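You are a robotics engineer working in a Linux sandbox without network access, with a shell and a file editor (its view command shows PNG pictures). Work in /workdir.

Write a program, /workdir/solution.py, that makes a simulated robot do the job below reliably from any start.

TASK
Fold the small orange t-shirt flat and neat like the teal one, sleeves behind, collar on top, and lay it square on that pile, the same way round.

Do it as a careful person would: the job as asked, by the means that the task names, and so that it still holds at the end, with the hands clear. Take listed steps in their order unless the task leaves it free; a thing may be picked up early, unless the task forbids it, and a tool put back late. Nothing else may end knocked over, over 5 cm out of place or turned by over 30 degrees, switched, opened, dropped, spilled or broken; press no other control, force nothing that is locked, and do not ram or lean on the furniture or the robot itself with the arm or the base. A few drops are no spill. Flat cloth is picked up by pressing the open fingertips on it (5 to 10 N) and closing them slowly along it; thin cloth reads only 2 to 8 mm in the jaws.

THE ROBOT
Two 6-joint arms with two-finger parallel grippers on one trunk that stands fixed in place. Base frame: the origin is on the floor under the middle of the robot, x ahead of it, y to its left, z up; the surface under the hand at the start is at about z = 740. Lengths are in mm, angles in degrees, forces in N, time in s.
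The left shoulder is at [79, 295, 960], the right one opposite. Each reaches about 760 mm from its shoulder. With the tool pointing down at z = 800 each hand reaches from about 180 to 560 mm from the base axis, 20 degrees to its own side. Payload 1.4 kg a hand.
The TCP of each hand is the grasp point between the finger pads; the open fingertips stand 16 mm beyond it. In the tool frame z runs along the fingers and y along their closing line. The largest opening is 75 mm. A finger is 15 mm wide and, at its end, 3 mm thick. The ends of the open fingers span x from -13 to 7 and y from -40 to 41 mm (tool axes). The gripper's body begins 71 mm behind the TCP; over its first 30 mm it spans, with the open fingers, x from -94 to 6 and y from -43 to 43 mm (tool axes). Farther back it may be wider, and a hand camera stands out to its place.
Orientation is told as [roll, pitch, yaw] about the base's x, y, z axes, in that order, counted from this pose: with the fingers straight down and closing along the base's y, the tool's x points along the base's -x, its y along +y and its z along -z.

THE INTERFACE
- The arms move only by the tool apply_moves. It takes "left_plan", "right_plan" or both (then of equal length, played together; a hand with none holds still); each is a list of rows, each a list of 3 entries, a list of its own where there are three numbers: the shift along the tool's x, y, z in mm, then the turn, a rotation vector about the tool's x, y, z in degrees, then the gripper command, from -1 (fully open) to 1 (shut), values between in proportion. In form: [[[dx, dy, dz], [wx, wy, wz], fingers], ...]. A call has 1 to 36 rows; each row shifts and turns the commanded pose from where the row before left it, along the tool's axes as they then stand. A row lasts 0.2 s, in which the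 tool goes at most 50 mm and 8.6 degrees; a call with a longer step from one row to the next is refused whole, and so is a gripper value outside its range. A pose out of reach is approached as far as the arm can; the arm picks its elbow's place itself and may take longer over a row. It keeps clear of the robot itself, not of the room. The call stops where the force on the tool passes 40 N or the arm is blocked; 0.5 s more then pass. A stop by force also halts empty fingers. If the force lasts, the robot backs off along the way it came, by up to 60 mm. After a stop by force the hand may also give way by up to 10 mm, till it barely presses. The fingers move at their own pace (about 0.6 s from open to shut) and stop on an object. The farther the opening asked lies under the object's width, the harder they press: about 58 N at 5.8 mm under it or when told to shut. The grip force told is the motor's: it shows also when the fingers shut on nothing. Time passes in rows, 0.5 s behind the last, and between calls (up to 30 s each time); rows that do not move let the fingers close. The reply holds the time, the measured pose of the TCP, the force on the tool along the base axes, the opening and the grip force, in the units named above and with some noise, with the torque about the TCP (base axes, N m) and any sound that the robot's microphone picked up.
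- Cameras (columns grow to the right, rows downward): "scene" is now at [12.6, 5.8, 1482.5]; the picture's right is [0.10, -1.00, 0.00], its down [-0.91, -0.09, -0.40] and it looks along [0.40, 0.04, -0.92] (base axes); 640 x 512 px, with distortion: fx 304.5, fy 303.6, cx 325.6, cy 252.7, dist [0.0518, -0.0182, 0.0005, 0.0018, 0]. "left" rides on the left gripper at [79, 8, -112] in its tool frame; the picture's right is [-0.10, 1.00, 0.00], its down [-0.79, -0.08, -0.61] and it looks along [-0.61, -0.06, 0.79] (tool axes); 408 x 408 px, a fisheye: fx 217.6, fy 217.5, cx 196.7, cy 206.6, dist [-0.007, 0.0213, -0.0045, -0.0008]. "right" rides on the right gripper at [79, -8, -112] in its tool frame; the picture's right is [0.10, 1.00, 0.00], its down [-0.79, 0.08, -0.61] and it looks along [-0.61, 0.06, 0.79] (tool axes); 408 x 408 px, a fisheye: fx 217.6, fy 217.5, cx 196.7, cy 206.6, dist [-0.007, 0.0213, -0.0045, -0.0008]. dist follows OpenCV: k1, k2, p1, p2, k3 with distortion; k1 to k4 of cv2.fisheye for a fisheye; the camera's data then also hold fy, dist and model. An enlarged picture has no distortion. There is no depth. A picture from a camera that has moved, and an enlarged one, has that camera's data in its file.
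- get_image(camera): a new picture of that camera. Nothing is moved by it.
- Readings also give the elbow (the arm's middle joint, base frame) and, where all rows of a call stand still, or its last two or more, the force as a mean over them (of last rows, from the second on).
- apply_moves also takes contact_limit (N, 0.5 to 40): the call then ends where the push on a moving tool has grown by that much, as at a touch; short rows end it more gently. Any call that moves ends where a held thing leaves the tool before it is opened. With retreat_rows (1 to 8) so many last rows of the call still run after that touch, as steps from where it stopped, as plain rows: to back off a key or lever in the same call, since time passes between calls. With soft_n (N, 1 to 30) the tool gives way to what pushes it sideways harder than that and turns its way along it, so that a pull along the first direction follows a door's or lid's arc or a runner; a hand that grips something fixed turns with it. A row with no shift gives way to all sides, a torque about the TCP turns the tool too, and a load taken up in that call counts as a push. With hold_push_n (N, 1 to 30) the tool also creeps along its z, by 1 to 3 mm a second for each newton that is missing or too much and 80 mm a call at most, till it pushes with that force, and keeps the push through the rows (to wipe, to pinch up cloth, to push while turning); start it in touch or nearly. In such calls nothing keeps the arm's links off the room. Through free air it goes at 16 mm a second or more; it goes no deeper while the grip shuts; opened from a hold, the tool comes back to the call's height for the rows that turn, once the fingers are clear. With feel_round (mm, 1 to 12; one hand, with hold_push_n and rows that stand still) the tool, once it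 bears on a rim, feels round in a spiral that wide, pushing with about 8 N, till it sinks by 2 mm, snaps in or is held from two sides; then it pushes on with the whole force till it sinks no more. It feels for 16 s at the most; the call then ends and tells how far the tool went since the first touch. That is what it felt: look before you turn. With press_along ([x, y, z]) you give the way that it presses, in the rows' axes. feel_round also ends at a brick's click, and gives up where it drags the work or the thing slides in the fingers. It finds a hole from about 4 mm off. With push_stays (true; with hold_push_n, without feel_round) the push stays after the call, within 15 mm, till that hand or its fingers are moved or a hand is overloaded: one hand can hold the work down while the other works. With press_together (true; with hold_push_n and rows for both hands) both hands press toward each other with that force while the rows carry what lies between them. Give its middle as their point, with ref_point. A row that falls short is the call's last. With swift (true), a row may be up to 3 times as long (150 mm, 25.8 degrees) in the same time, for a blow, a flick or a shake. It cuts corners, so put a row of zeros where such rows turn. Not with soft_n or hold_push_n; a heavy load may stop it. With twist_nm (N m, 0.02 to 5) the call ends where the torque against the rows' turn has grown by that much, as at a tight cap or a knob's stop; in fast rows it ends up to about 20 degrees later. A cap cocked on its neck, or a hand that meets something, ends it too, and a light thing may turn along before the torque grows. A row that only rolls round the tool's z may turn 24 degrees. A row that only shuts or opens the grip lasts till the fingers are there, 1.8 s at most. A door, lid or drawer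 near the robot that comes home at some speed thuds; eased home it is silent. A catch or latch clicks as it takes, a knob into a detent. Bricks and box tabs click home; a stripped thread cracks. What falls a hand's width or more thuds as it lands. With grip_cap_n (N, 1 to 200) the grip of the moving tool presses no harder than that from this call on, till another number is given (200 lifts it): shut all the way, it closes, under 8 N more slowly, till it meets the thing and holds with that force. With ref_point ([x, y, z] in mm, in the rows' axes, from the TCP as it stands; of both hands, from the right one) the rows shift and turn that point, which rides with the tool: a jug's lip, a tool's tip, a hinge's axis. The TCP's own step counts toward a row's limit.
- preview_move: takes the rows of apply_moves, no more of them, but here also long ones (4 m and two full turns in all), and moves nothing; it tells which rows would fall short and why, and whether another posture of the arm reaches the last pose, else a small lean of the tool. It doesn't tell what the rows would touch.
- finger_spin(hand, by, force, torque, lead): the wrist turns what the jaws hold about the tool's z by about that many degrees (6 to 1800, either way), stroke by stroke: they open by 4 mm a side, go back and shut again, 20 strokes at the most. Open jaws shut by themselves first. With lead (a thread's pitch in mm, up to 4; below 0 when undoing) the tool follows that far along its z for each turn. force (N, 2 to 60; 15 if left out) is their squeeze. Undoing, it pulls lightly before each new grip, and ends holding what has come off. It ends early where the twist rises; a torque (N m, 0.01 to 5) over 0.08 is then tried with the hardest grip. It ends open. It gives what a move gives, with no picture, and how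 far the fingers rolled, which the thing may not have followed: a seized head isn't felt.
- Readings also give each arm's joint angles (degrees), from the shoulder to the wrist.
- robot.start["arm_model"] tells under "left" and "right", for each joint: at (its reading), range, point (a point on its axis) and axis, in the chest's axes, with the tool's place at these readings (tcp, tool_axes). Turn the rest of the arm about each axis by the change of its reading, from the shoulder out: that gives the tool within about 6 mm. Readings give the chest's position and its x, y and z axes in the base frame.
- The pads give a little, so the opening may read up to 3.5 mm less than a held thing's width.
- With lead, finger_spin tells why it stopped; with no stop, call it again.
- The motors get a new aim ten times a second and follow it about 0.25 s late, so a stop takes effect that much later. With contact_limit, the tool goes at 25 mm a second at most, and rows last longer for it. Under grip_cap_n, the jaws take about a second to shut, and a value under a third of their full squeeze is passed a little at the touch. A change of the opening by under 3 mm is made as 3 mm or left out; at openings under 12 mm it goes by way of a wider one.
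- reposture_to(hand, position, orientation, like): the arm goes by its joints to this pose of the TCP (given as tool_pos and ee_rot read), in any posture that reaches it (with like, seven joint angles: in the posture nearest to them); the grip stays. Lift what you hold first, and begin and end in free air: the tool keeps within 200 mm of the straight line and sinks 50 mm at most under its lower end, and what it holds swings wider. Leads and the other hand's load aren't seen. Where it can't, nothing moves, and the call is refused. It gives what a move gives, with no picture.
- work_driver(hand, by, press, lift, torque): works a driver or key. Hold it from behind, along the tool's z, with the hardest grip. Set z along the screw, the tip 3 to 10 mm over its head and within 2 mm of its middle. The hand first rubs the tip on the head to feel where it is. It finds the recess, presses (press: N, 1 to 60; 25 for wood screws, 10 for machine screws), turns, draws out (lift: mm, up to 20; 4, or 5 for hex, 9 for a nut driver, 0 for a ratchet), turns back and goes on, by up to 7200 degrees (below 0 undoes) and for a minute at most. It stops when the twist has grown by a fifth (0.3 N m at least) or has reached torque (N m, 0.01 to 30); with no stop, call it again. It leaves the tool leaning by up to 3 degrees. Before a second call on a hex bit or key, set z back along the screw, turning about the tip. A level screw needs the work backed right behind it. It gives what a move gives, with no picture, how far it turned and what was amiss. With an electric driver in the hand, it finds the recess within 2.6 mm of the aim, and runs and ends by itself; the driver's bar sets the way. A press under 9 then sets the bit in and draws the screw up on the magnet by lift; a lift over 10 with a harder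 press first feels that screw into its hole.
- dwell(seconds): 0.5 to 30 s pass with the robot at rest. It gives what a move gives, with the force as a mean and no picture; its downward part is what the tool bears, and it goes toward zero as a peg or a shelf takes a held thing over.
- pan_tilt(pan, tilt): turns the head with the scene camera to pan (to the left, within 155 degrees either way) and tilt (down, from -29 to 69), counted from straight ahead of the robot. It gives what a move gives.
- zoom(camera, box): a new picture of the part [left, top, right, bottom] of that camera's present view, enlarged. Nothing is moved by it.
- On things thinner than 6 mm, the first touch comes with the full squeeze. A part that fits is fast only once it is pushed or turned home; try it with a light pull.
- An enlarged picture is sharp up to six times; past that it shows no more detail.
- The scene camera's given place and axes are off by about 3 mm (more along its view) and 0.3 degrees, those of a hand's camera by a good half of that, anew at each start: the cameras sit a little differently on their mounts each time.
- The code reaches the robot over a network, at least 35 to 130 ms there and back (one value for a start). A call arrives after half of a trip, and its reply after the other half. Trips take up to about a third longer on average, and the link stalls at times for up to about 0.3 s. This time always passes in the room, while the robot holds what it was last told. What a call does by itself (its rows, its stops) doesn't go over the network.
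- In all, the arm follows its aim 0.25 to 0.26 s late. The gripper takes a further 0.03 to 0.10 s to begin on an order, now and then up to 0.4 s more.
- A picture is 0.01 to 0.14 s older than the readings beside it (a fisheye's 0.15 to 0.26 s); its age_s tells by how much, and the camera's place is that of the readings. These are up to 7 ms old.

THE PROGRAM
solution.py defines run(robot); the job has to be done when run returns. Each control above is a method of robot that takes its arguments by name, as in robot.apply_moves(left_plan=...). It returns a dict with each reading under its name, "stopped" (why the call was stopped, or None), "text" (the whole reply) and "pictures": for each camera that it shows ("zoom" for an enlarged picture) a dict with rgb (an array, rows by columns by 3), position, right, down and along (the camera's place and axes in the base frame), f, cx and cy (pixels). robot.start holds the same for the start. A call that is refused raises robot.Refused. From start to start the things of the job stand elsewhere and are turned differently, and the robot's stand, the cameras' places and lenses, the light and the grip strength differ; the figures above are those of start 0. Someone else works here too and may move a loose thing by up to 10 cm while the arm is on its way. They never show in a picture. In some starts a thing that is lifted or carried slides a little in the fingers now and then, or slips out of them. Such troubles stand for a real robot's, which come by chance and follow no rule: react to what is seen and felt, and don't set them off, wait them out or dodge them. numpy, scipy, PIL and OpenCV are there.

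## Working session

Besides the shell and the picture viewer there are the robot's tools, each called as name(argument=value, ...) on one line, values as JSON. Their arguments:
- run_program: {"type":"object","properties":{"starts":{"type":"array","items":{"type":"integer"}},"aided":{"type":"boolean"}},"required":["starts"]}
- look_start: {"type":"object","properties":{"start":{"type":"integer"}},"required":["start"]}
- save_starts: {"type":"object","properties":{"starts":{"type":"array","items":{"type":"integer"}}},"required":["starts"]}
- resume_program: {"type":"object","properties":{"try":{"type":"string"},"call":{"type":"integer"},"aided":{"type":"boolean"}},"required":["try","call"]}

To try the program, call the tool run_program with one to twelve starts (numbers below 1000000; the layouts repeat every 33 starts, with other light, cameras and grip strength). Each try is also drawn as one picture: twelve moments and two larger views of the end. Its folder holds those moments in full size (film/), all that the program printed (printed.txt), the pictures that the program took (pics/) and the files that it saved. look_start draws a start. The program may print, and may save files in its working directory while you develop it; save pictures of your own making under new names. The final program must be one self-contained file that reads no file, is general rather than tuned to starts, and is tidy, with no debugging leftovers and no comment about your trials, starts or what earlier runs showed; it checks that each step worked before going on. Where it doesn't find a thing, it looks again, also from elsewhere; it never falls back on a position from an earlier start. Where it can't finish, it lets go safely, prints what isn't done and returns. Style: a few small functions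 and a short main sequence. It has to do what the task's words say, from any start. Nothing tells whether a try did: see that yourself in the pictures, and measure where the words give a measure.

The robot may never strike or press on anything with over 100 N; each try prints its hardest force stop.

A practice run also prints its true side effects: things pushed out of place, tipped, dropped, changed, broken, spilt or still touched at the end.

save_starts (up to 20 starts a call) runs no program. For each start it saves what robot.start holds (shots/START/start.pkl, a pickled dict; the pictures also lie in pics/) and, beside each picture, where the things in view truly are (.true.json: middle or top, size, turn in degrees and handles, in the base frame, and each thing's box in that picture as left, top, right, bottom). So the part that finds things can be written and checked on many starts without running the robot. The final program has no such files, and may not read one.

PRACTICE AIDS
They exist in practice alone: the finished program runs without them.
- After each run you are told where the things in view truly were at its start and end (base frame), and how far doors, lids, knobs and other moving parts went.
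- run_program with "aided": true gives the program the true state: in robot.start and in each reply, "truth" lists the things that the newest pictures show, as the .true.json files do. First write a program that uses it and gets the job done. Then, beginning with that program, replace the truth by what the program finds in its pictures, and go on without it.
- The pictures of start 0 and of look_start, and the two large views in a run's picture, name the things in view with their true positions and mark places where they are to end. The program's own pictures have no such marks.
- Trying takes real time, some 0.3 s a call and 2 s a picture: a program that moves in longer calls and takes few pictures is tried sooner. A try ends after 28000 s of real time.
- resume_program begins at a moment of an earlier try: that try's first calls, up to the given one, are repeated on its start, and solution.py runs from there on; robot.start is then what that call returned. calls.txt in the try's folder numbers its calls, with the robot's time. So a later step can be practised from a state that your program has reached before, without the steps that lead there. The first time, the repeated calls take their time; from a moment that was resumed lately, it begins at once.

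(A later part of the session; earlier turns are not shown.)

```bash
cd /workdir; cat dev/core.py; cat dev/mk.sh; cat dev/var.py
```

```text
from functools import partial
from itertools import product

import cv2
import numpy as np
from scipy.ndimage import binary_dilation, binary_erosion, binary_opening, distance_transform_edt
from scipy.optimize import least_squares
from scipy.spatial import cKDTree
from scipy.spatial.transform import Rotation

HANDS = ("left", "right")
SIDE = {"left": 1, "right": -1}
SHOULDER = {"left": np.array([60.0, 300.0, 960.0]), "right": np.array([60.0, -300.0, 960.0])}
TABLE = 740.0
UP = np.array([0.0, 0.0, 1.0])
DOWN = np.diag([-1.0, 1.0, -1.0])
TIP = 16.0
OPENING = 33.0

# Half of the shirt's outline: (distance from the hem, distance from the middle line).
PATTERN = [(0, 166), (263, 166), (247, 204), (337, 259), (400, 165), (440, 67), (450, 54), (439, 30), (435, 0)]
LENGTH = 450.0


class Trouble(Exception):
    """A step did not work and cannot be mended."""


# ---------------------------------------------------------------- geometry

def unit(deg):
    return np.array([np.cos(np.radians(deg)), np.sin(np.radians(deg)), 0.0])


def normed(vectors):
    return vectors / np.maximum(np.linalg.norm(vectors, axis=-1, keepdims=True), 1e-9)


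def heading(vec):
    return np.degrees(np.arctan2(vec[1], vec[0]))


def wrap(deg):
    return (deg + 180) % 360 - 180


def turn(axis, deg):
    return Rotation.from_rotvec(np.asarray(axis, float) * np.radians(deg)).as_matrix()


def tool(yaw, pitch=0.0, roll=0.0):
    """Tool axes; pitch points the fingers along the heading yaw, roll to the left of it."""
    return turn(UP, yaw) @ turn([1, 0, 0], roll) @ turn([0, 1, 0], -pitch) @ DOWN


class Frame:
    """Axes on the table: s runs toward a garment's collar, v to the left of that."""

    def __init__(self, origin, angle):
        self.origin, self.angle = np.array([origin[0], origin[1], TABLE]), angle
        self.s, self.v = unit(angle), unit(angle + 90)

    def at(self, s, v, z=0.0):
        return self.origin + np.multiply(s, self.s) + v * self.v + z * UP

    def local(self, points):
        d = np.asarray(points)[..., :2] - self.origin[:2]
        return np.stack([d @ self.s[:2], d @ self.v[:2]], -1)


def joints(hand, tip, axes):
    """Stretch (mm) of the arm and its joint angles for a fingertip pose."""
    x, z = axes[:, 0], axes[:, 2]
    wrist = tip - 182.4 * z - 43.7 * x - SHOULDER[hand]
    out, side = unit(heading(wrist)), unit(heading(wrist) + 90)
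    pitch = np.arctan2(z @ out, -z[2])
    r, h = wrist @ out - 20 - 74 * np.sin(pitch), wrist[2] + 74 * np.cos(pitch)
    bend = np.arccos(np.clip((r * r + h * h - 264.0 ** 2 - 252.3 ** 2) / (2 * 264.0 * 252.3), -1, 1))
    upper = np.arctan2(r, h) - np.arctan2(252.3 * np.sin(bend), 264.0 + 252.3 * np.cos(bend))
    elbow = bend + np.radians(13.8)
    rest = -out * np.cos(pitch) - UP * np.sin(pitch)
    spin = np.arctan2(np.cross(x, rest) @ z, rest @ x)
    return np.hypot(r, h), np.degrees([upper, elbow, np.pi - pitch - upper - elbow, np.arcsin(z @ side), spin])


def margin(hand, tip, axes):
    """How far a pose lies inside the arm's limits; negative when it is out of reach."""
    stretch, q = joints(hand, tip, axes)
    return min((510 - stretch) / 2, *(np.array([118, 172, 88, 88, 118]) - np.abs(q)))


def lean(hand, tip, axes, about=None):
    """The axes, leaned outward (about a given line, if any) and twisted as little as is needed to reach the point."""
    side = unit(heading(tip - SHOULDER[hand]) - 90)
    about = side if about is None else about * np.sign(about @ side)
    options = []
    for angle in range(0, 71, 2):
        leaned = turn(about, angle) @ axes
        spin = joints(hand, tip, leaned)[1][-1]
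        options.append(leaned @ turn(UP, spin - np.clip(spin, -112, 112)))
        if margin(hand, tip, options[-1]) >= 4:
            break
    return max(options, key=lambda o: margin(hand, tip, o))


# ---------------------------------------------------------------- seeing

def project(pic, points):
    d = np.asarray(points, float) - pic["position"]
    depth = np.maximum(d @ pic["along"], 1.0)
    x, y = d @ pic["right"] / depth, d @ pic["down"] / depth
    k = pic.get("dist")
    if pic.get("model") == "fisheye":
        r = np.hypot(x, y) + 1e-9
        t = np.arctan(r)
        scale = t * (1 + k[0] * t ** 2 + k[1] * t ** 4 + k[2] * t ** 6 + k[3] * t ** 8) / r
        x, y = x * scale, y * scale
    elif k is not None:
        r2 = np.minimum(x * x + y * y, 3.0)
        scale = 1 + k[0] * r2 + k[1] * r2 ** 2 + k[4] * r2 ** 3
        x, y = (x * scale + 2 * k[2] * x * y + k[3] * (r2 + 2 * x * x),
                y * scale + k[2] * (r2 + 2 * y * y) + 2 * k[3] * x * y)
    return np.stack([pic["f"] * x + pic["cx"], pic.get("fy", pic["f"]) * y + pic["cy"]], -1)


def sight_lines(pic, pixels):
    """Directions in which a hand's camera sees these pixels."""
    lens = np.array([[pic["f"], 0, pic["cx"]], [0, pic["fy"], pic["cy"]], [0, 0, 1.0]])
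    flat = cv2.fisheye.undistortPoints(pixels[None].astype(float), lens, np.array(pic["dist"], float))[0]
    return normed(flat @ np.array([pic["right"], pic["down"]]) + pic["along"])


def balanced(pic):
    """The picture, smoothed and freed of its colour cast."""
    rgb = cv2.GaussianBlur(pic["rgb"].astype(np.float32), (0, 0), 0.7)
    pale = rgb.min(2)
    return rgb * (200 / rgb[pale >= np.percentile(pale, 90)].mean(0))


def colours_at(pic, points):
    uv = project(pic, points).astype(np.float32)
    return cv2.remap(balanced(pic), uv[..., 0], uv[..., 1], cv2.INTER_LINEAR)


def top_view(pic, centre, half, height, step=1.0):
    """The picture as seen from above on a level plane; rows run along x, columns along y."""
    offsets = np.arange(-half, half + step / 2, step)
    x, y = np.meshgrid(centre[0] + offsets, centre[1] + offsets, indexing="ij")
    return colours_at(pic, np.dstack([x, y, np.full_like(x, TABLE + height)]))


def colour_mask(rgb, colour):
    r, g, b = np.moveaxis(rgb, -1, 0)
    if colour == "orange":
        return ((r - g) > 0.15 * (r + g) + 2) & ((r - b) > 0.25 * (r + b))
    return ((g - r) > 0.2 * (r + g) + 2) & (b > 0.7 * g)


def outline(pic, colour, centre, half, height, step=1.0):
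    """Outline (base x, y) of the largest patch of that colour, or None."""
    mask = colour_mask(top_view(pic, centre, half, height, step), colour).astype(np.uint8)
    mask = cv2.morphologyEx(mask, cv2.MORPH_OPEN, np.ones((3, 3), np.uint8))
    mask = cv2.morphologyEx(mask, cv2.MORPH_CLOSE, np.ones((5, 5), np.uint8))
    found = max(cv2.findContours(mask, cv2.RETR_EXTERNAL, cv2.CHAIN_APPROX_NONE)[0], key=cv2.contourArea, default=None)
    if found is None or cv2.contourArea(found) * step ** 2 < 3000:
        return None
    return found[:, 0, ::-1] * step - half + np.asarray(centre[:2], float)


def pattern(v_low=-300.0, v_high=300.0, s_low=0.0):
    """Points along the outline that the shirt has when it is folded at these lines."""
    half = np.array([(0, 0)] + PATTERN, float)
    corners = np.vstack([half, half[-2::-1] * [1, -1]])
    mask = np.zeros((480, 600), np.uint8)
    cv2.fillPoly(mask, [np.int32(corners[:, ::-1] + [300, 10])], 1)
    mask[:, :int(300 + v_low)] = mask[:, int(301 + v_high):] = mask[:int(10 + s_low)] = 0
    return cv2.findContours(mask, cv2.RETR_EXTERNAL, cv2.CHAIN_APPROX_NONE)[0][0][:, 0, ::-1] - [10.0, 300.0]


def fit(model, points, angles):
    """The frame that lays the model outline best on the points, and the mean gap left."""
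    tree, points, results = cKDTree(model), points[::3], []
    for angle in angles:
        frame = Frame(points.mean(0) - turn(UP, angle)[:2, :2] @ model.mean(0), angle)
        for _ in range(40):
            gap, nearest = tree.query(frame.local(points))
            weight = 1 / (1 + (gap / 8) ** 2)
            a, b = (p - np.average(p, 0, weight) for p in (model[nearest], points))
            angle = np.degrees(np.arctan2(weight @ (a[:, 0] * b[:, 1] - a[:, 1] * b[:, 0]), weight @ (a * b).sum(1)))
            frame = Frame(np.average(points - model[nearest] @ turn(UP, angle)[:2, :2].T, 0, weight), angle)
        results.append((frame, gap.mean()))
    return min(results, key=lambda r: r[1])


def edge(local, axis, sign, low, high):
    """Offset and slope of the outline's outermost side along that axis, between low and high on the other."""
    other = local[:, 1 - axis]
    spots = [x for x in np.arange(low, high + 1, 6.0) if np.any(np.abs(other - x) < 3)]
    if len(spots) < 4:
        raise Trouble("an edge of the cloth is not where it should be")
    reach = [sign * np.max(sign * local[np.abs(other - x) < 3, axis]) for x in spots]
    return np.poly1d(np.polyfit(spots, reach, 1))


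# ---------------------------------------------------------------- moving

class Arms:
    """Moves the fingertips through absolute poses and keeps track of what was commanded."""

    PARK = {"left": (np.array([270.0, 440.0, 980.0]), tool(25)), "right": (np.array([130.0, -600.0, 980.0]), tool(-70))}

    def __init__(self, robot):
        self.robot, self.reply = robot, robot.start
        self.aim = {h: self.pose(h) for h in HANDS}
        self.opening = {h: self.width(h) if self.width(h) > 30 or self.reply[h + "_gripper_force"] < 5 else 0.0 for h in HANDS}
        self.scene, self.seen, self.astray = None, {}, set()
        self.drift, self.drifts = np.zeros(2), {h: [] for h in HANDS}

    def pose(self, hand):
        axes = Rotation.from_euler("xyz", self.reply[hand + "_ee_rot"], degrees=True).as_matrix() @ DOWN
        return np.array(self.reply[hand + "_tool_pos"]) + TIP * axes[:, 2], axes

    def width(self, hand):
        return self.reply[hand + "_grip_width"]

    def rows(self, hand, count, tip, axes, opening=None):
        start, now = self.aim[hand]
        spin = Rotation.from_matrix(now.T @ axes).as_rotvec() / count
        self.opening[hand] = self.opening[hand] if opening is None else opening
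        grip, rows = float(np.clip(1 - self.opening[hand] / 37.5, -1, 1)), []
        for _ in range(count):
            then = now @ Rotation.from_rotvec(spin).as_matrix()
            shift = (tip - start) / count - TIP * (then[:, 2] - now[:, 2])
            rows.append([(now.T @ shift).tolist(), np.degrees(spin).tolist(), grip])
            now = then
        self.aim[hand] = (np.array(tip, float), axes)
        return rows

    def move(self, paths, step=45.0, **options):
        """paths: for each hand a list of (fingertip, axes[, opening]). False if the move was stopped."""
        plans, pace = {h: [] for h in paths}, 3 if options.get("swift") else 1
        for goals in zip(*paths.values()):
            count = 1
            for hand, (tip, axes, *_) in zip(paths, goals):
                swing = np.degrees(Rotation.from_matrix(self.aim[hand][1].T @ axes).magnitude())
                count = max(count, int(np.ceil(max(np.linalg.norm(tip - self.aim[hand][0]) / step, swing / 8.4) / pace)))
            for hand, goal in zip(paths, goals):
                plans[hand] += self.rows(hand, count, *goal)
        for i in range(0, max(map(len, plans.values())), 36):
            self.reply = self.robot.apply_moves(**{h + "_plan": p[i:i + 36] for h, p in plans.items()}, **options)
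            if self.reply["stopped"] or "out of reach" in self.reply["text"]:
                self.aim.update({h: self.pose(h) for h in paths})
                self.astray.update(paths)
                return False
        return True

    def shift(self, shifts, step=45.0, **options):
        return self.move({h: [(self.aim[h][0] + d, self.aim[h][1])] for h, d in shifts.items()}, step, **options)

    def draw(self, shifts, step, about=None):
        """Like shift, but the hands lean as far as the way asks for."""
        ends = {h: self.aim[h][0] + d for h, d in shifts.items()}
        return self.move({h: [(p, lean(h, p, self.aim[h][1], about))] for h, p in ends.items()}, step)

    def grip(self, hands, opening):
        """Opens or shuts the jaws and waits for them."""
        self.move({h: [(*self.aim[h], opening)] * (1 if opening else 2) for h in hands}, grip_cap_n=30)

    def holding(self, hands=HANDS, least=1.3):
        return min(self.width(h) for h in hands) > least

    def press(self, hands, firm):
        """Lowers the fingertips onto the work till the soft joints have given way by a set amount."""
        self.shift({h: UP * (TABLE - 2 - self.aim[h][0][2]) for h in hands}, step=12)
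        self.bear(hands, firm)
        self.bear(hands, firm)

    def bear(self, hands, firm):
        """Presses the hands down farther where they bear too lightly."""
        give = {h: firm * (2 + np.linalg.norm((self.aim[h][0] - SHOULDER[h])[:2]) / 25) for h in hands}
        more = {h: give[h] - (self.pose(h)[0][2] - self.aim[h][0][2]) for h in hands}
        if max(more.values()) >= 2:
            self.shift({h: -UP * max(more[h], 0) for h in hands}, step=12)

    def lift(self, hands, height):
        """Raises the fingertips that much above where they bear."""
        self.shift({h: UP * (self.pose(h)[0][2] + height - self.aim[h][0][2]) for h in hands})

    def leave(self, hands=HANDS, height=100.0):
        """Takes the hands straight up and out of the camera's view."""
        self.draw({h: UP * max(TABLE + height - self.aim[h][0][2], 1.0) for h in hands}, 30)
        self.swing({h: self.PARK[h] for h in hands})
        for hand in sorted(self.astray.intersection(hands)):
            tip, axes = self.aim[hand] = self.PARK[hand]
            angles = Rotation.from_matrix(axes @ DOWN).as_euler("xyz", degrees=True)
            self.reply = self.robot.reposture_to(hand=hand, position=list(tip - TIP * axes[:, 2]), orientation=list(angles))
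            self.astray.remove(hand)

    def swing(self, goals, opening=None):
        """Takes the hands through free air to the poses, each on a curve round its own shoulder."""
        paths = {}
        for hand, (tip, axes) in goals.items():
            (a, start), base = self.aim[hand], SHOULDER[hand]
            polar = np.array([[np.linalg.norm((p - base)[:2]), heading(p - base), p[2] - base[2]] for p in (a, tip)])
            spin = Rotation.from_matrix((turn(UP, -polar[0, 1]) @ start).T @ turn(UP, -polar[1, 1]) @ axes).as_rotvec()
            paths[hand] = []
            for t in (0.25, 0.5, 0.75, 1.0):
                r, bearing, z = polar[0] + t * (polar[1] - polar[0])
                p = base + r * unit(bearing) + z * UP
                o = turn(UP, bearing - polar[0, 1]) @ start @ Rotation.from_rotvec(t * spin).as_matrix()
                paths[hand].append((p, lean(hand, p, o), opening[hand] if isinstance(opening, dict) else opening))
        return self.move(paths)

    def approach(self, poses, opening, height):
        """Brings the fingertips from above to that height over the poses; False if stopped or if the work was moved."""
        if not self.swing({h: (p + 100 * UP, axes) for h, (p, axes) in poses.items()}, opening) or self.disturbed():
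            return False
        return self.move({h: [(p + height * UP, lean(h, p + height * UP, axes, axes[:, 1]))] for h, (p, axes) in poses.items()})

    def disturbed(self):
        """Whether a garment that was looked at since the last approach now shows well outside its place."""
        pic, half, step, strays = self.picture("scene"), 400, 4.0, 0
        while self.seen:
            colour, (points, height) = self.seen.popitem()
            now, before = (colour_mask(top_view(p, points.mean(0), half, height, step), colour) for p in (pic, self.scene))
            known = [np.int32(np.round((points - points.mean(0) + half) / step))[:, ::-1].copy()]
            away = step * distance_transform_edt(cv2.fillPoly(np.ones(now.shape, np.uint8), known, 0))
            strays += binary_opening(now & ~before & (away > 8) & (away < 60), np.ones((3, 3))).sum()
        return strays > 40

    def picture(self, camera):
        return self.robot.get_image(camera=camera)["pictures"][camera]

    def close_up(self, centre, half, height=0.0):
        self.scene = self.scene or self.picture("scene")
        uv = project(self.scene, [[centre[0] + i, centre[1] + j, TABLE + height] for i in (-half, half) for j in (-half, half)])
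        box = np.clip([uv.min(0), uv.max(0)], 0, np.array(self.scene["rgb"].shape[1::-1]) - 1)
        return self.robot.zoom(camera="scene", box=[int(x) for x in box.ravel()])["pictures"]["zoom"]


def find(arms, colour, height):
    """Outline of the garment of that colour, from a wide and a close look, shifted to where the hands have found things."""
    arms.drift = np.mean([np.mean(d, 0) if d else np.zeros(2) for d in arms.drifts.values()], 0)
    for pan in (None, 20, -35, -5):
        if pan is not None:
            arms.robot.pan_tilt(pan=pan, tilt=62)
        arms.scene = arms.picture("scene")
        rough = outline(arms.scene, colour, (500, -100), 750, height, step=4.0)
        if rough is not None:
            centre, half = (rough.max(0) + rough.min(0)) / 2, np.ceil(np.ptp(rough, axis=0).max() / 2 + 30)
            fine = outline(arms.close_up(centre, half, height), colour, centre, half, height)
            if fine is not None:
                arms.seen[colour] = (fine, height)
                return fine + arms.drift
    raise Trouble(f"the {colour} shirt is not in view")


def hand_error(pic, tip, points):
    """Shift and turn from the read to the true pose of a hand that stands on the flat shirt, or None.

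    They are those that lay the cloth's border in the hand's own picture best on its known outline."""
    rgb, block = balanced(pic), np.ones((3, 3))
    cloth = binary_opening(colour_mask(rgb, "orange"), block)
    hidden = binary_dilation(binary_opening(~cloth & (rgb.mean(2) < 75), block), block, iterations=4)
    border = np.argwhere(cloth & ~binary_erosion(cloth, block, border_value=1) & ~hidden)[::2, ::-1]
    if len(border) < 30:
        return None
    lines, model = sight_lines(pic, border), np.c_[points - tip[:2], np.zeros(len(points))]

    def gaps(error):
        tilt = Rotation.from_rotvec(error[2:], degrees=True)
        rays, known = tilt.apply(lines), normed(model - tilt.apply(pic["position"] - tip) - [*error[:2], 0])
        normals = normed(np.cross(np.roll(known, 4, 0), np.roll(known, -4, 0)))
        return pic["f"] * np.sum(rays * normals[cKDTree(known).query(rays)[1]], 1)

    def cost(error, scale):
        gap = gaps(error)
        return np.append(gap / (1 + (gap / scale) ** 2) ** 0.3, 0.3 * error[2:])

    error = np.zeros(5)
    for scale in (15, 5, 1.5):
        error = least_squares(cost, error, args=(scale,), max_nfev=20).x
    if np.mean(np.abs(gaps(error)) < 3) < 0.7 or np.linalg.norm(error[:2]) > 35:
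        return None
    return np.append(error[:2], 0), Rotation.from_rotvec(error[2:], degrees=True).as_matrix()


def cloth_end(pic, tip, line):
    """How far the cloth reaches along that line from between the fingertips, by the hand's own picture, or None."""
    along, up = np.meshgrid(np.arange(-16.0, 40), np.arange(-4.0, 8))
    seen = colours_at(pic, tip + along[..., None] * line - up[..., None] * np.asarray(pic["down"]))
    cloth = binary_opening(colour_mask(seen, "orange"), np.ones((2, 2)))
    return along[cloth].max() if cloth.any() else None
cd /workdir; cat dev/core.py dev/steps.py dev/var.py dev/dbg.py $@ > solution.py; python3 -m py_compile solution.py; date
VAR = {s: dict(BIAS=(0.02, 0.04)[s % 2], WIPE=(35, 18)[s // 2 % 2]) for s in range(200, 300)}
```

```bash
cd /workdir; cat dev/steps.py
```

```text
# ---------------------------------------------------------------- pinching

def by_outline(arms, hand, spot, points, outward):
    """What a hand on the flat shirt lacks to its spot, and to a slope at which its outer finger bears a little more."""
    tip, axes = arms.pose(hand)
    error = hand_error(arms.picture(hand), tip, points)
    if error is None:
        return spot - tip, 0.0
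    arms.drifts[hand].append(arms.drift - error[0][:2])
    return spot - tip - error[0], (error[1] @ axes)[2, 1] + BIAS * np.sign(axes[:, 1] @ outward)


def by_edge(arms, hand, spot, outward, reach):
    """What a hand lacks along its closing line for the cloth to reach so far toward its outer finger."""
    tip, axes = arms.pose(hand)
    line = axes[:, 1] * np.sign(axes[:, 1] @ outward[hand])
    seen = cloth_end(arms.picture(hand), tip, line)
    return line * ((spot - tip) @ line if seen is None else np.clip(seen - reach, -12, 12)), 0.0


def pinch(arms, poses, height, firm, guide):
    """Sets the open fingertips level on the cloth, as the guide corrects them, and pinches it up.

    Gives each hand's offset from its pose, or None if a hand holds nothing."""
    if not arms.approach(poses, OPENING, height + 15):
        return None
    aims = {h: (2 * p - arms.pose(h)[0], arms.aim[h][1]) for h, (p, _) in poses.items()}
    for last in (False, False, True):
        arms.move({h: [(np.append(p[:2], arms.aim[h][0][2]), axes)] for h, (p, axes) in aims.items()})
        arms.press(list(aims), firm)
        errors, aims = {h: guide(arms, h, poses[h][0]) for h in aims}, {}
        for hand, (miss, slope) in errors.items():
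            tip, axes = arms.aim[hand]
            if not last and (np.linalg.norm(miss[:2]) > 3.5 or abs(slope) > 0.022):
                aims[hand] = (tip + miss, turn(np.cross(UP, axes[:, 1]), np.degrees(slope)) @ axes)
        if not aims:
            break
        arms.lift(aims, height)
    offsets = {h: (arms.pose(h)[0] - p) * [1, 1, 0] for h, (p, _) in poses.items()}
    for hand in HANDS:
        arms.grip([hand], 0)
        if not arms.holding([hand]):
            break
    else:
        arms.lift(HANDS, 14)
    if arms.holding():
        return offsets
    arms.grip(HANDS, OPENING)


def progress(arms, paths):
    """Index of the point of the paths at which the hands stand."""
    return int(np.argmin([np.linalg.norm(p - arms.pose("left")[0]) for p, _ in paths["left"]]))


def follow(arms, paths, step=45.0):
    """Takes the pinched cloth along the paths, going on after a stop; False if it slipped from a hand."""
    if not arms.move(paths, step) and arms.reply["stopped"] and arms.holding(least=0.6):
        arms.move({h: path[progress(arms, paths):] for h, path in paths.items()}, step)
    return arms.holding(least=0.6)


# ---------------------------------------------------------------- folding

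def half_width(s):
    """Half the width of the folded strip; it tapers, since the collar end spreads when it is turned over."""
    return np.interp(s, [0, LENGTH], [85, 81])


def slide(arms, frame, goal, spots, points, spread, low):
    """Presses both hands on the shirt and slides it from one frame to the other, keeping its outline beyond low."""
    swing, middle = wrap(goal.angle - frame.angle), np.mean(spots, 0)
    start, end = frame.at(*middle), goal.at(*middle)
    shares = np.linspace(0, 1, int(max(abs(swing) / 7, np.linalg.norm(end - start) / 25, 2)) + 2)
    centres = [start + t * (end - start) for t in shares]
    for t, centre in zip(shares[1:], centres[1:]):
        centre[:2] = np.maximum(centre[:2], low - ((points - start[:2]) @ turn(UP, swing * t)[:2, :2].T).min(0))
    paths = {}
    for hand, spot in zip(HANDS, spots):
        arm = frame.at(*spot) - start
        tips = [c + turn(UP, swing * t) @ (arm + spread * min(4 * t, 1) * normed(arm)) for c, t in zip(centres, shares)]
        yaw = heading(tips[len(tips) // 2] - SHOULDER[hand]) - swing / 2
        paths[hand] = [(p, lean(hand, p, tool(yaw + swing * t))) for p, t in zip(tips, shares)]
    if arms.approach({h: path[0] for h, path in paths.items()}, 0, 35):
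        arms.press(HANDS, 0.8)
        for i in range(1, len(shares), 4):
            arms.move({h: [(np.append(p[:2], arms.aim[h][0][2]), axes) for p, axes in paths[h][i:i + 4]] for h in HANDS})
            if i + 4 < len(shares):
                arms.bear(HANDS, 0.8)
        lag = {h: (arms.aim[h][0] - arms.pose(h)[0]) * [1, 1, 0] for h in HANDS}
        arms.shift(lag, step=20)
        arms.shift({h: 30 * UP - lag[h] for h in HANDS}, step=20)
    arms.leave()


def survey(arms, model):
    """The frame and outline of the orange shirt, which must have the shape of the model."""
    points = find(arms, "orange", 3 if np.ptp(model[:, 1]) > 250 else 7)
    frame, gap = fit(model, points, range(0, 360, 30) if np.ptp(model[:, 1]) > 450 else range(-15, 136, 30))
    if gap > 13:
        raise Trouble("the shirt does not lie as it should for the next fold")
    return frame, points


def bring(arms, model, goal, spots, spread, low):
    """Slides the shirt till it lies at the goal, with the hands at these spots of it; gives its frame and outline."""
    for attempt in range(5):
        frame, points = survey(arms, model)
        swing = wrap(goal.angle - frame.angle)
        off = max(abs(swing) / 7, np.linalg.norm(frame.at(LENGTH / 2, 0) - goal.at(LENGTH / 2, 0)) / 30)
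        if off < (1 if attempt < 3 else 1.7):
            return frame, points
        across = 140 * unit(90 - swing / 2 - frame.angle)[:2]
        slide(arms, frame, goal, spots or [(245, 0) + across, (245, 0) - across], points, spread, low)
    raise Trouble("the shirt could not be slid into place")


def lay_over(arms, paths, wipes, about=None, mend=None):
    """Takes the pinched cloth along the paths and wipes it off the fingers; after an early slip lays it back.

    mend, if given, corrects the last stretch of the paths."""
    held = follow(arms, {h: path[:-4] if mend else path for h, path in paths.items()})
    if held and mend:
        follow(arms, mend({h: path[-5:] for h, path in paths.items()}))
    reached = progress(arms, paths)
    over = held or reached > len(paths["left"]) / 2
    if not held:
        arms.move({h: path[reached:] if over else path[reached::-1] for h, path in paths.items()})
    arms.grip(HANDS, 14 if over else OPENING)
    if over:
        arms.draw(wipes, 15, about)
    return over


def fold_side(arms, frame, points, side, attempt):
    """Folds one side over with its sleeve, a hand at the cuff and a hand at the hem."""
    local = frame.local(points)
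    seam = side * edge(local, 1, side, 15, 90)(14)
    hem = edge(local, 0, -1, *sorted((side * 110, side * 155)))(side * 150)
    depth = np.max(side * local[:, 1]) - 5
    cuff = local[side * local[:, 1] > depth, 0]
    spots = {"left": ((cuff.min() + cuff.max()) / 2, depth), "right": (hem + 14, seam - HEM_INSET)}
    poses, paths = {}, {}
    for hand, (s, v) in spots.items():
        line = half_width(s) + 6 if side > 0 else 2 * half_width(s) - edge(local, 1, 1, 20, 400)(s)
        start = frame.at(s, side * (v - OPENING / 2))
        end = frame.at(s, side * (2 * (line + 7) - v + OPENING), 18 if side < 0 and hand == "left" else 14)
        tips = [start + (end - start) * (1 - np.cos(a)) / 2 + UP * (0.7 * (v - OPENING - line) * np.sin(a) + 8 * (0 < a < 2))
                for a in np.linspace(0, np.pi, 13)]
        axes = max((tool(frame.angle + a) for a in (0, 180)), key=lambda o: min(margin(hand, p, o) for p in tips))
        poses[hand], *paths[hand] = [(p + 3 * axes[:, 0], axes) for p in tips]
    offsets = pinch(arms, poses, 16, 1.1 + 0.12 * attempt, partial(by_outline, points=points, outward=side * frame.v))
    if offsets is None:
        return False
    paths = {h: [(p + offsets[h], lean(h, p + offsets[h], axes, frame.s)) for p, axes in paths[h]] for h in HANDS}
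    return lay_over(arms, paths, {"left": -side * 60 * frame.v, "right": -side * 25 * frame.v}, frame.s)


def onto_hem(arms, frame, paths):
    """The rest of the paths, turned and shifted to lay the collar evenly on the hem half as that now lies."""
    points = find(arms, "orange", 8)
    hem = edge(frame.local(points), 0, -1, -45, 45)
    swing = np.clip(-np.degrees(np.arctan(hem[1])), -20, 20)
    lower = Frame(frame.at(hem(0), 0), frame.angle + swing)
    local, spin = lower.local(points), turn(UP, swing)
    middle = np.mean([edge(local, 1, side, 10, 40)(25) for side in (1, -1)])
    now, end = (np.mean([path[i][0] for path in paths.values()], 0) for i in (0, -1))
    slack = np.clip(2 * (local[:, 0].max() - LOWER_HALF), -12, 25)
    goal = lower.at(lower.local(now)[0] + (end - now) @ frame.s - slack, np.clip(middle - 5, -25, 25), end[2] - TABLE)
    return {h: [(goal + spin @ (p - end), spin @ axes) for p, axes in path[1:]] for h, path in paths.items()}


def fold_collar(arms, frame, points, attempt):
    """Takes the strip by its shoulders and folds the collar half over onto the hem half.

    On the way it swings to the left, so that the sleeve hanging under it comes down inside the packet."""
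    local = frame.local(points)
    line = (edge(local, 0, -1, -70, 70)(0) + LENGTH - 20) / 2
    poses, paths, wipes, outward = {}, {}, {}, {}
    for hand, side in SIDE.items():
        out = unit(side * 50)[:2]
        inner = np.array([LENGTH - 23, edge(local, 1, side, 330, 410)(415)]) - out * (OPENING + 1)
        start, end = frame.at(*inner + out * OPENING / 2), frame.at(2 * line - inner[0] + SHORT, inner[1] + side * 8, 26)
        path = []
        for t in np.linspace(0, 1, 21):
            p = start + (end - start) * (1 - np.cos(np.pi * t)) / 2 + UP * 0.8 * (inner[0] - line) * np.sin(np.pi * t)
            p = p + frame.v * np.interp(t, [0, 0.45, 0.7, 1], [0, SKEW, SKEW, 0])
            yaw = frame.angle - side * np.interp(t, [0, 0.5, 1], [40, 90, 110])
            towards = frame.angle - side * np.interp(t, [0, 0.4], [40, 90])
            axes = turn(unit(towards - 90), 34) @ tool(yaw)
            axes = lean(hand, p, axes, None if t else axes[:, 1])
            path.append((p + 3 * axes[:, 0], axes))
        (tip, axes), *paths[hand] = path
        poses[hand] = (tip - 9 * frame.s + side * 3 * frame.v, axes)
        wipes[hand], outward[hand] = -40 * unit(frame.angle - side * WIPE), unit(frame.angle + side * 50)
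    if pinch(arms, poses, 22, 0.9, partial(by_edge, outward=outward, reach=16 + 2 * attempt)) is None:
        return False
    return lay_over(arms, paths, wipes, mend=partial(onto_hem, arms, frame))


def fold(arms, name, how, **place):
    """Brings the shirt into place and makes a fold; looks and tries again where the cloth was not taken."""
    for attempt in range(4):
        done = how(arms, *bring(arms, **place), attempt=attempt)
        arms.leave()
        if done:
            return
    raise Trouble(f"the {name} is not folded over")


def fold_shirt(arms):
    """Folds both sides onto the back and then the collar half onto the hem half, clear of the pile."""
    clear = find(arms, "teal", 36)[:, 1].max() + 30
    y, half = max(-175, clear + 20), half_width(LENGTH / 2)
    fold(arms, "first side", partial(fold_side, side=1),
         model=pattern(), goal=Frame((495, y), 90), spots=None, spread=4, low=(-np.inf, clear))
    fold(arms, "second side", partial(fold_side, side=-1),
         model=pattern(v_high=half), goal=Frame((330, y), 90), spots=[(340, 30), (70, 30)], spread=0, low=(-np.inf, clear))
    fold(arms, "collar half", fold_collar,
         model=pattern(-half, half), goal=Frame((226, 10), -2), spots=[(380, 0), (50, 0)], spread=2, low=(215, clear))


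# ---------------------------------------------------------------- stacking

def rectangle(points, near=0.0):
    """Frame at the middle of a folded shirt, its s pointing roughly along the heading near, and its size."""
    frame = Frame(points.mean(0), near + (cv2.minAreaRect(points.astype(np.float32))[2] - near + 45) % 90 - 45)
    left, right = (edge(frame.local(points), 1, side, -65, 75) for side in (1, -1))
    frame = Frame(frame.at(0, (left(0) + right(0)) / 2), frame.angle + np.degrees(np.arctan((left[1] + right[1]) / 2)))
    local = frame.local(points)
    return Frame(frame.at((local[:, 0].max() + local[:, 0].min()) / 2, 0), frame.angle), np.ptp(local, axis=0)


def cheapest(hand, tip, options):
    """Of these (cost, axes), the cheapest axes with which the hand reaches the point."""
    return min(options, key=lambda o: o[0] + 20 * max(0, 4 - margin(hand, tip, o[1])))[1]


def push_pose(tip, yaw):
    """Pose of the right hand, as upright as it can be, with the flat side of its fingers to a thing behind that heading."""
    options = [(abs(a) + 3 * abs(b), tool(yaw, a, b)) for a in range(-20, 21, 5) for b in range(-30, 31, 3)]
    return tip, cheapest("right", tip, options)


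def push(arms, pile, goal):
    """Pushes the pile toward the goal, with both open fingers at the foot of one of its long sides."""
    most = abs(goal.origin[1] - pile.origin[1]) / 3
    swing = np.clip(goal.angle - pile.angle, -most, most)
    along, aside = Frame(pile.origin, pile.angle + swing / 2).local(goal.origin)
    way = np.sign(aside if abs(aside) > 15 else -400 - pile.origin[1])
    along += 0.5 * way * swing - 5
    ahead = max(abs(aside), abs(aside) / 2 + (abs(along) > 30) * min(abs(along), 60), 1)
    across = -way * np.clip(1.3 * along, -0.6 * ahead, 0.6 * ahead)
    spot = np.clip(-(across * 95 + 95 ** 2 * np.radians(swing)) / ahead, -60, 60)
    midway, path = Frame(pile.origin, pile.angle + 90 * way + swing / 2), []
    for t, gap, z in [(0, 42, 13), (0, 16, 13)] + [(t, 0, 10) for t in np.linspace(0, 1, 7)] + [(1, 35, 22)]:
        frame = Frame(midway.at(t * ahead, t * across), pile.angle + 90 * way + t * swing)
        path.append(push_pose(frame.at(-95 - gap, spot, z), frame.angle + 180))
    opening = 11 / max(11 / 75, *(abs(axes[2, 1]) for _, axes in path))
    path = [(tip + UP * abs(axes[2, 1]) * opening / 4, axes) for tip, axes in path]
    if arms.approach({"right": path[0]}, opening, 25) and arms.move({"right": path[:2]}, step=10):
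        sag = UP * np.clip((arms.aim["right"][0] - arms.pose("right")[0])[2], -12, 8)
        if arms.move({"right": [(path[2][0] + sag, path[2][1])]}, step=6):
            arms.move({"right": [(tip + sag, axes) for tip, axes in path[3:-1]]}, step=22)
        arms.draw({"right": path[-1][0] - path[-2][0]}, 15)
    arms.leave(["right"], 150)


def spare(pile):
    """How far a pile lies inside the region where both hands can lay a shirt on it, clear of the packet."""
    stretch = np.linalg.norm((pile.at(95, 72) - SHOULDER["left"])[:2])
    twist = pile.angle - heading(pile.at(-125, -72) - SHOULDER["right"])
    return min(700 - stretch, 3 * (40 - twist), pile.origin[0] - 365, -105 - max(pile.at(s, 95)[1] for s in (-115, 115)))


def workplace(pile, pushes):
    """The place within that region to which the pile is pushed most easily, or None if it lies there."""
    def effort(work):
        along, aside = Frame(pile.origin, (pile.angle + work.angle) / 2).local(work.origin)
        swing, room = abs(work.angle - pile.angle), spare(work)
        hard = 20 * max(0, swing - abs(aside) / 4) + 10 * max(0, abs(along) - abs(aside) / 3)
        return abs(aside) + 4 * abs(along) + 2 * swing + hard + 15 * max(0, 22 - room) + 100 * max(0, 8 - room)

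    if spare(pile) < -4 * pushes:
        places = product(range(360, 541, 10), range(-340, -199, 10), range(-16, 21, 4))
        return min((Frame((x, y), angle) for x, y, angle in places), key=effort)


def way_home(home, pile, pushes):
    """Where to push the pile so that it lies at home again, or None if it does."""
    if np.linalg.norm(pile.origin - home.origin) > 26 + 3 * pushes or abs(pile.angle - home.angle) > 18:
        return Frame(home.origin, home.angle + 0.2 * (pile.angle - home.angle))


def move_pile(arms, colour, height, goal):
    """Pushes the pile, topped by the shirt of that colour, till goal asks for no more; gives that shirt's frame and size."""
    near = 0
    for pushes in range(7):
        frame, size = rectangle(find(arms, colour, height), near)
        place = goal(frame, pushes)
        if place is None:
            return frame, size
        push(arms, frame, place)
        near = place.angle
    raise Trouble("the pile could not be pushed into place")


def corner_pose(hand, tip, angle, inward):
    """Pose of a hand on a corner of the packet's fold: closing across the fold, leaning away from the other hand."""
    options = [(abs(a) + b + c, turn(unit(angle - 90), b) @ tool(angle - SIDE[hand] * (90 - c), inward + a))
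               for a, b, c in product(range(-12, 13, 3), range(0, 31, 5), (0, 10, 20))]
    axes = cheapest(hand, tip, options)
    return tip + 3 * axes[:, 0], axes


def carry(arms, points, pile, length, attempt):
    """Takes the packet by the corners of its fold and draws it up onto the pile, its collar end trailing."""
    box, size = rectangle(points)
    if size[0] > length + 50:
        raise Trouble("the shirt is not folded in half")
    local = box.local(points)
    crease = edge(local, 0, 1, -70, 70)
    left, right = edge(local, 1, 1, 30, 95)(95) - 22, edge(local, 1, -1, 30, 95)(95) + 15
    spots = {h: box.at(crease(v) - 15, v) for h, v in zip(HANDS, (left, right))}
    start = Frame((spots["left"] + spots["right"]) / 2, heading(spots["left"] - spots["right"]) - 90)
    end, span, high = Frame(pile.at(length / 2 - 14, 0), pile.angle), (left - right) / 2 + 3, 105

    def through(frame, way, leans):
        return follow(arms, {h: [corner_pose(h, frame.at(s, v + SIDE[h] * span, z), frame.angle, inward) for s, v, z in way]
                             for h, inward in zip(HANDS, leans)}, 20)

    poses = {h: corner_pose(h, spots[h], box.angle, inward) for h, inward in zip(HANDS, (38, 25))}
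    if pinch(arms, poses, 26, 0.95, partial(by_edge, outward=dict.fromkeys(HANDS, box.s), reach=13 + 3 * attempt)) is None:
        return False
    s, v = end.local(start.at(-83, 0))
    up = [(-15, 0, 55), (-45, 0, 95), (-83, 0, high)]
    behind = [(min(s, 22 - length), min(v, span + 105), high), (min(s, -length), 0, high)]
    onto = [(-160, 0, high), (-100, 0, high), (-35, 0, high), (-17, 0, 81), (-5, 0, 57), (0, 0, 58)]
    laid = through(start, up, (38, 25)) and through(end, behind, (48, 18)) and through(end, onto, (48, 18))
    if not laid:
        arms.draw({h: 70 * end.s + UP * (TABLE + 60 - arms.aim[h][0][2]) for h in HANDS}, 20)
    for hand in HANDS:
        arms.lift([hand], 8)
        arms.grip([hand], 28)
        arms.draw({hand: SIDE[hand] * 35 * end.v + 5 * end.s + 20 * UP}, 12)
    return laid


def check(arms, pile, size):
    """Measures the laid shirt against the one under it and tells what is amiss; gives its frame."""
    points = find(arms, "orange", 60)
    box, own = rectangle(points, pile.angle)
    local = pile.local(points)
    off = np.abs([local.min(0) + size / 2, local.max(0) - size / 2, own - size]).max()
    if off > 25:
        print(f"Not done: the shirt is on the pile, but its size or an edge is {off:.0f} mm off")
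    return box


def stack(arms):
    """Pushes the pile into reach of both hands, lays the packet on it and pushes the pile back to where it was."""
    top = ("teal", 36)
    home = rectangle(find(arms, *top))[0]
    try:
        for attempt in range(4):
            pile, size = move_pile(arms, *top, workplace)
            laid = carry(arms, find(arms, "orange", 14), pile, size[0], attempt)
            arms.leave(height=170)
            if laid:
                top, box = ("orange", 60), check(arms, pile, size)
                home = Frame(home.at(*pile.local(box.origin)), home.angle + np.clip(box.angle - pile.angle, -8, 8))
                return
        raise Trouble("the folded shirt is not on the pile")
    finally:
        move_pile(arms, *top, partial(way_home, home))


def run(robot):
    arms = Arms(robot)
    try:
        robot.pan_tilt(pan=-5, tilt=62)
        arms.leave(height=220)
        fold_shirt(arms)
        stack(arms)
    except (Trouble, robot.Refused) as trouble:
        print("Not done:", trouble)
        arms.grip(HANDS, OPENING)
        arms.leave()
```

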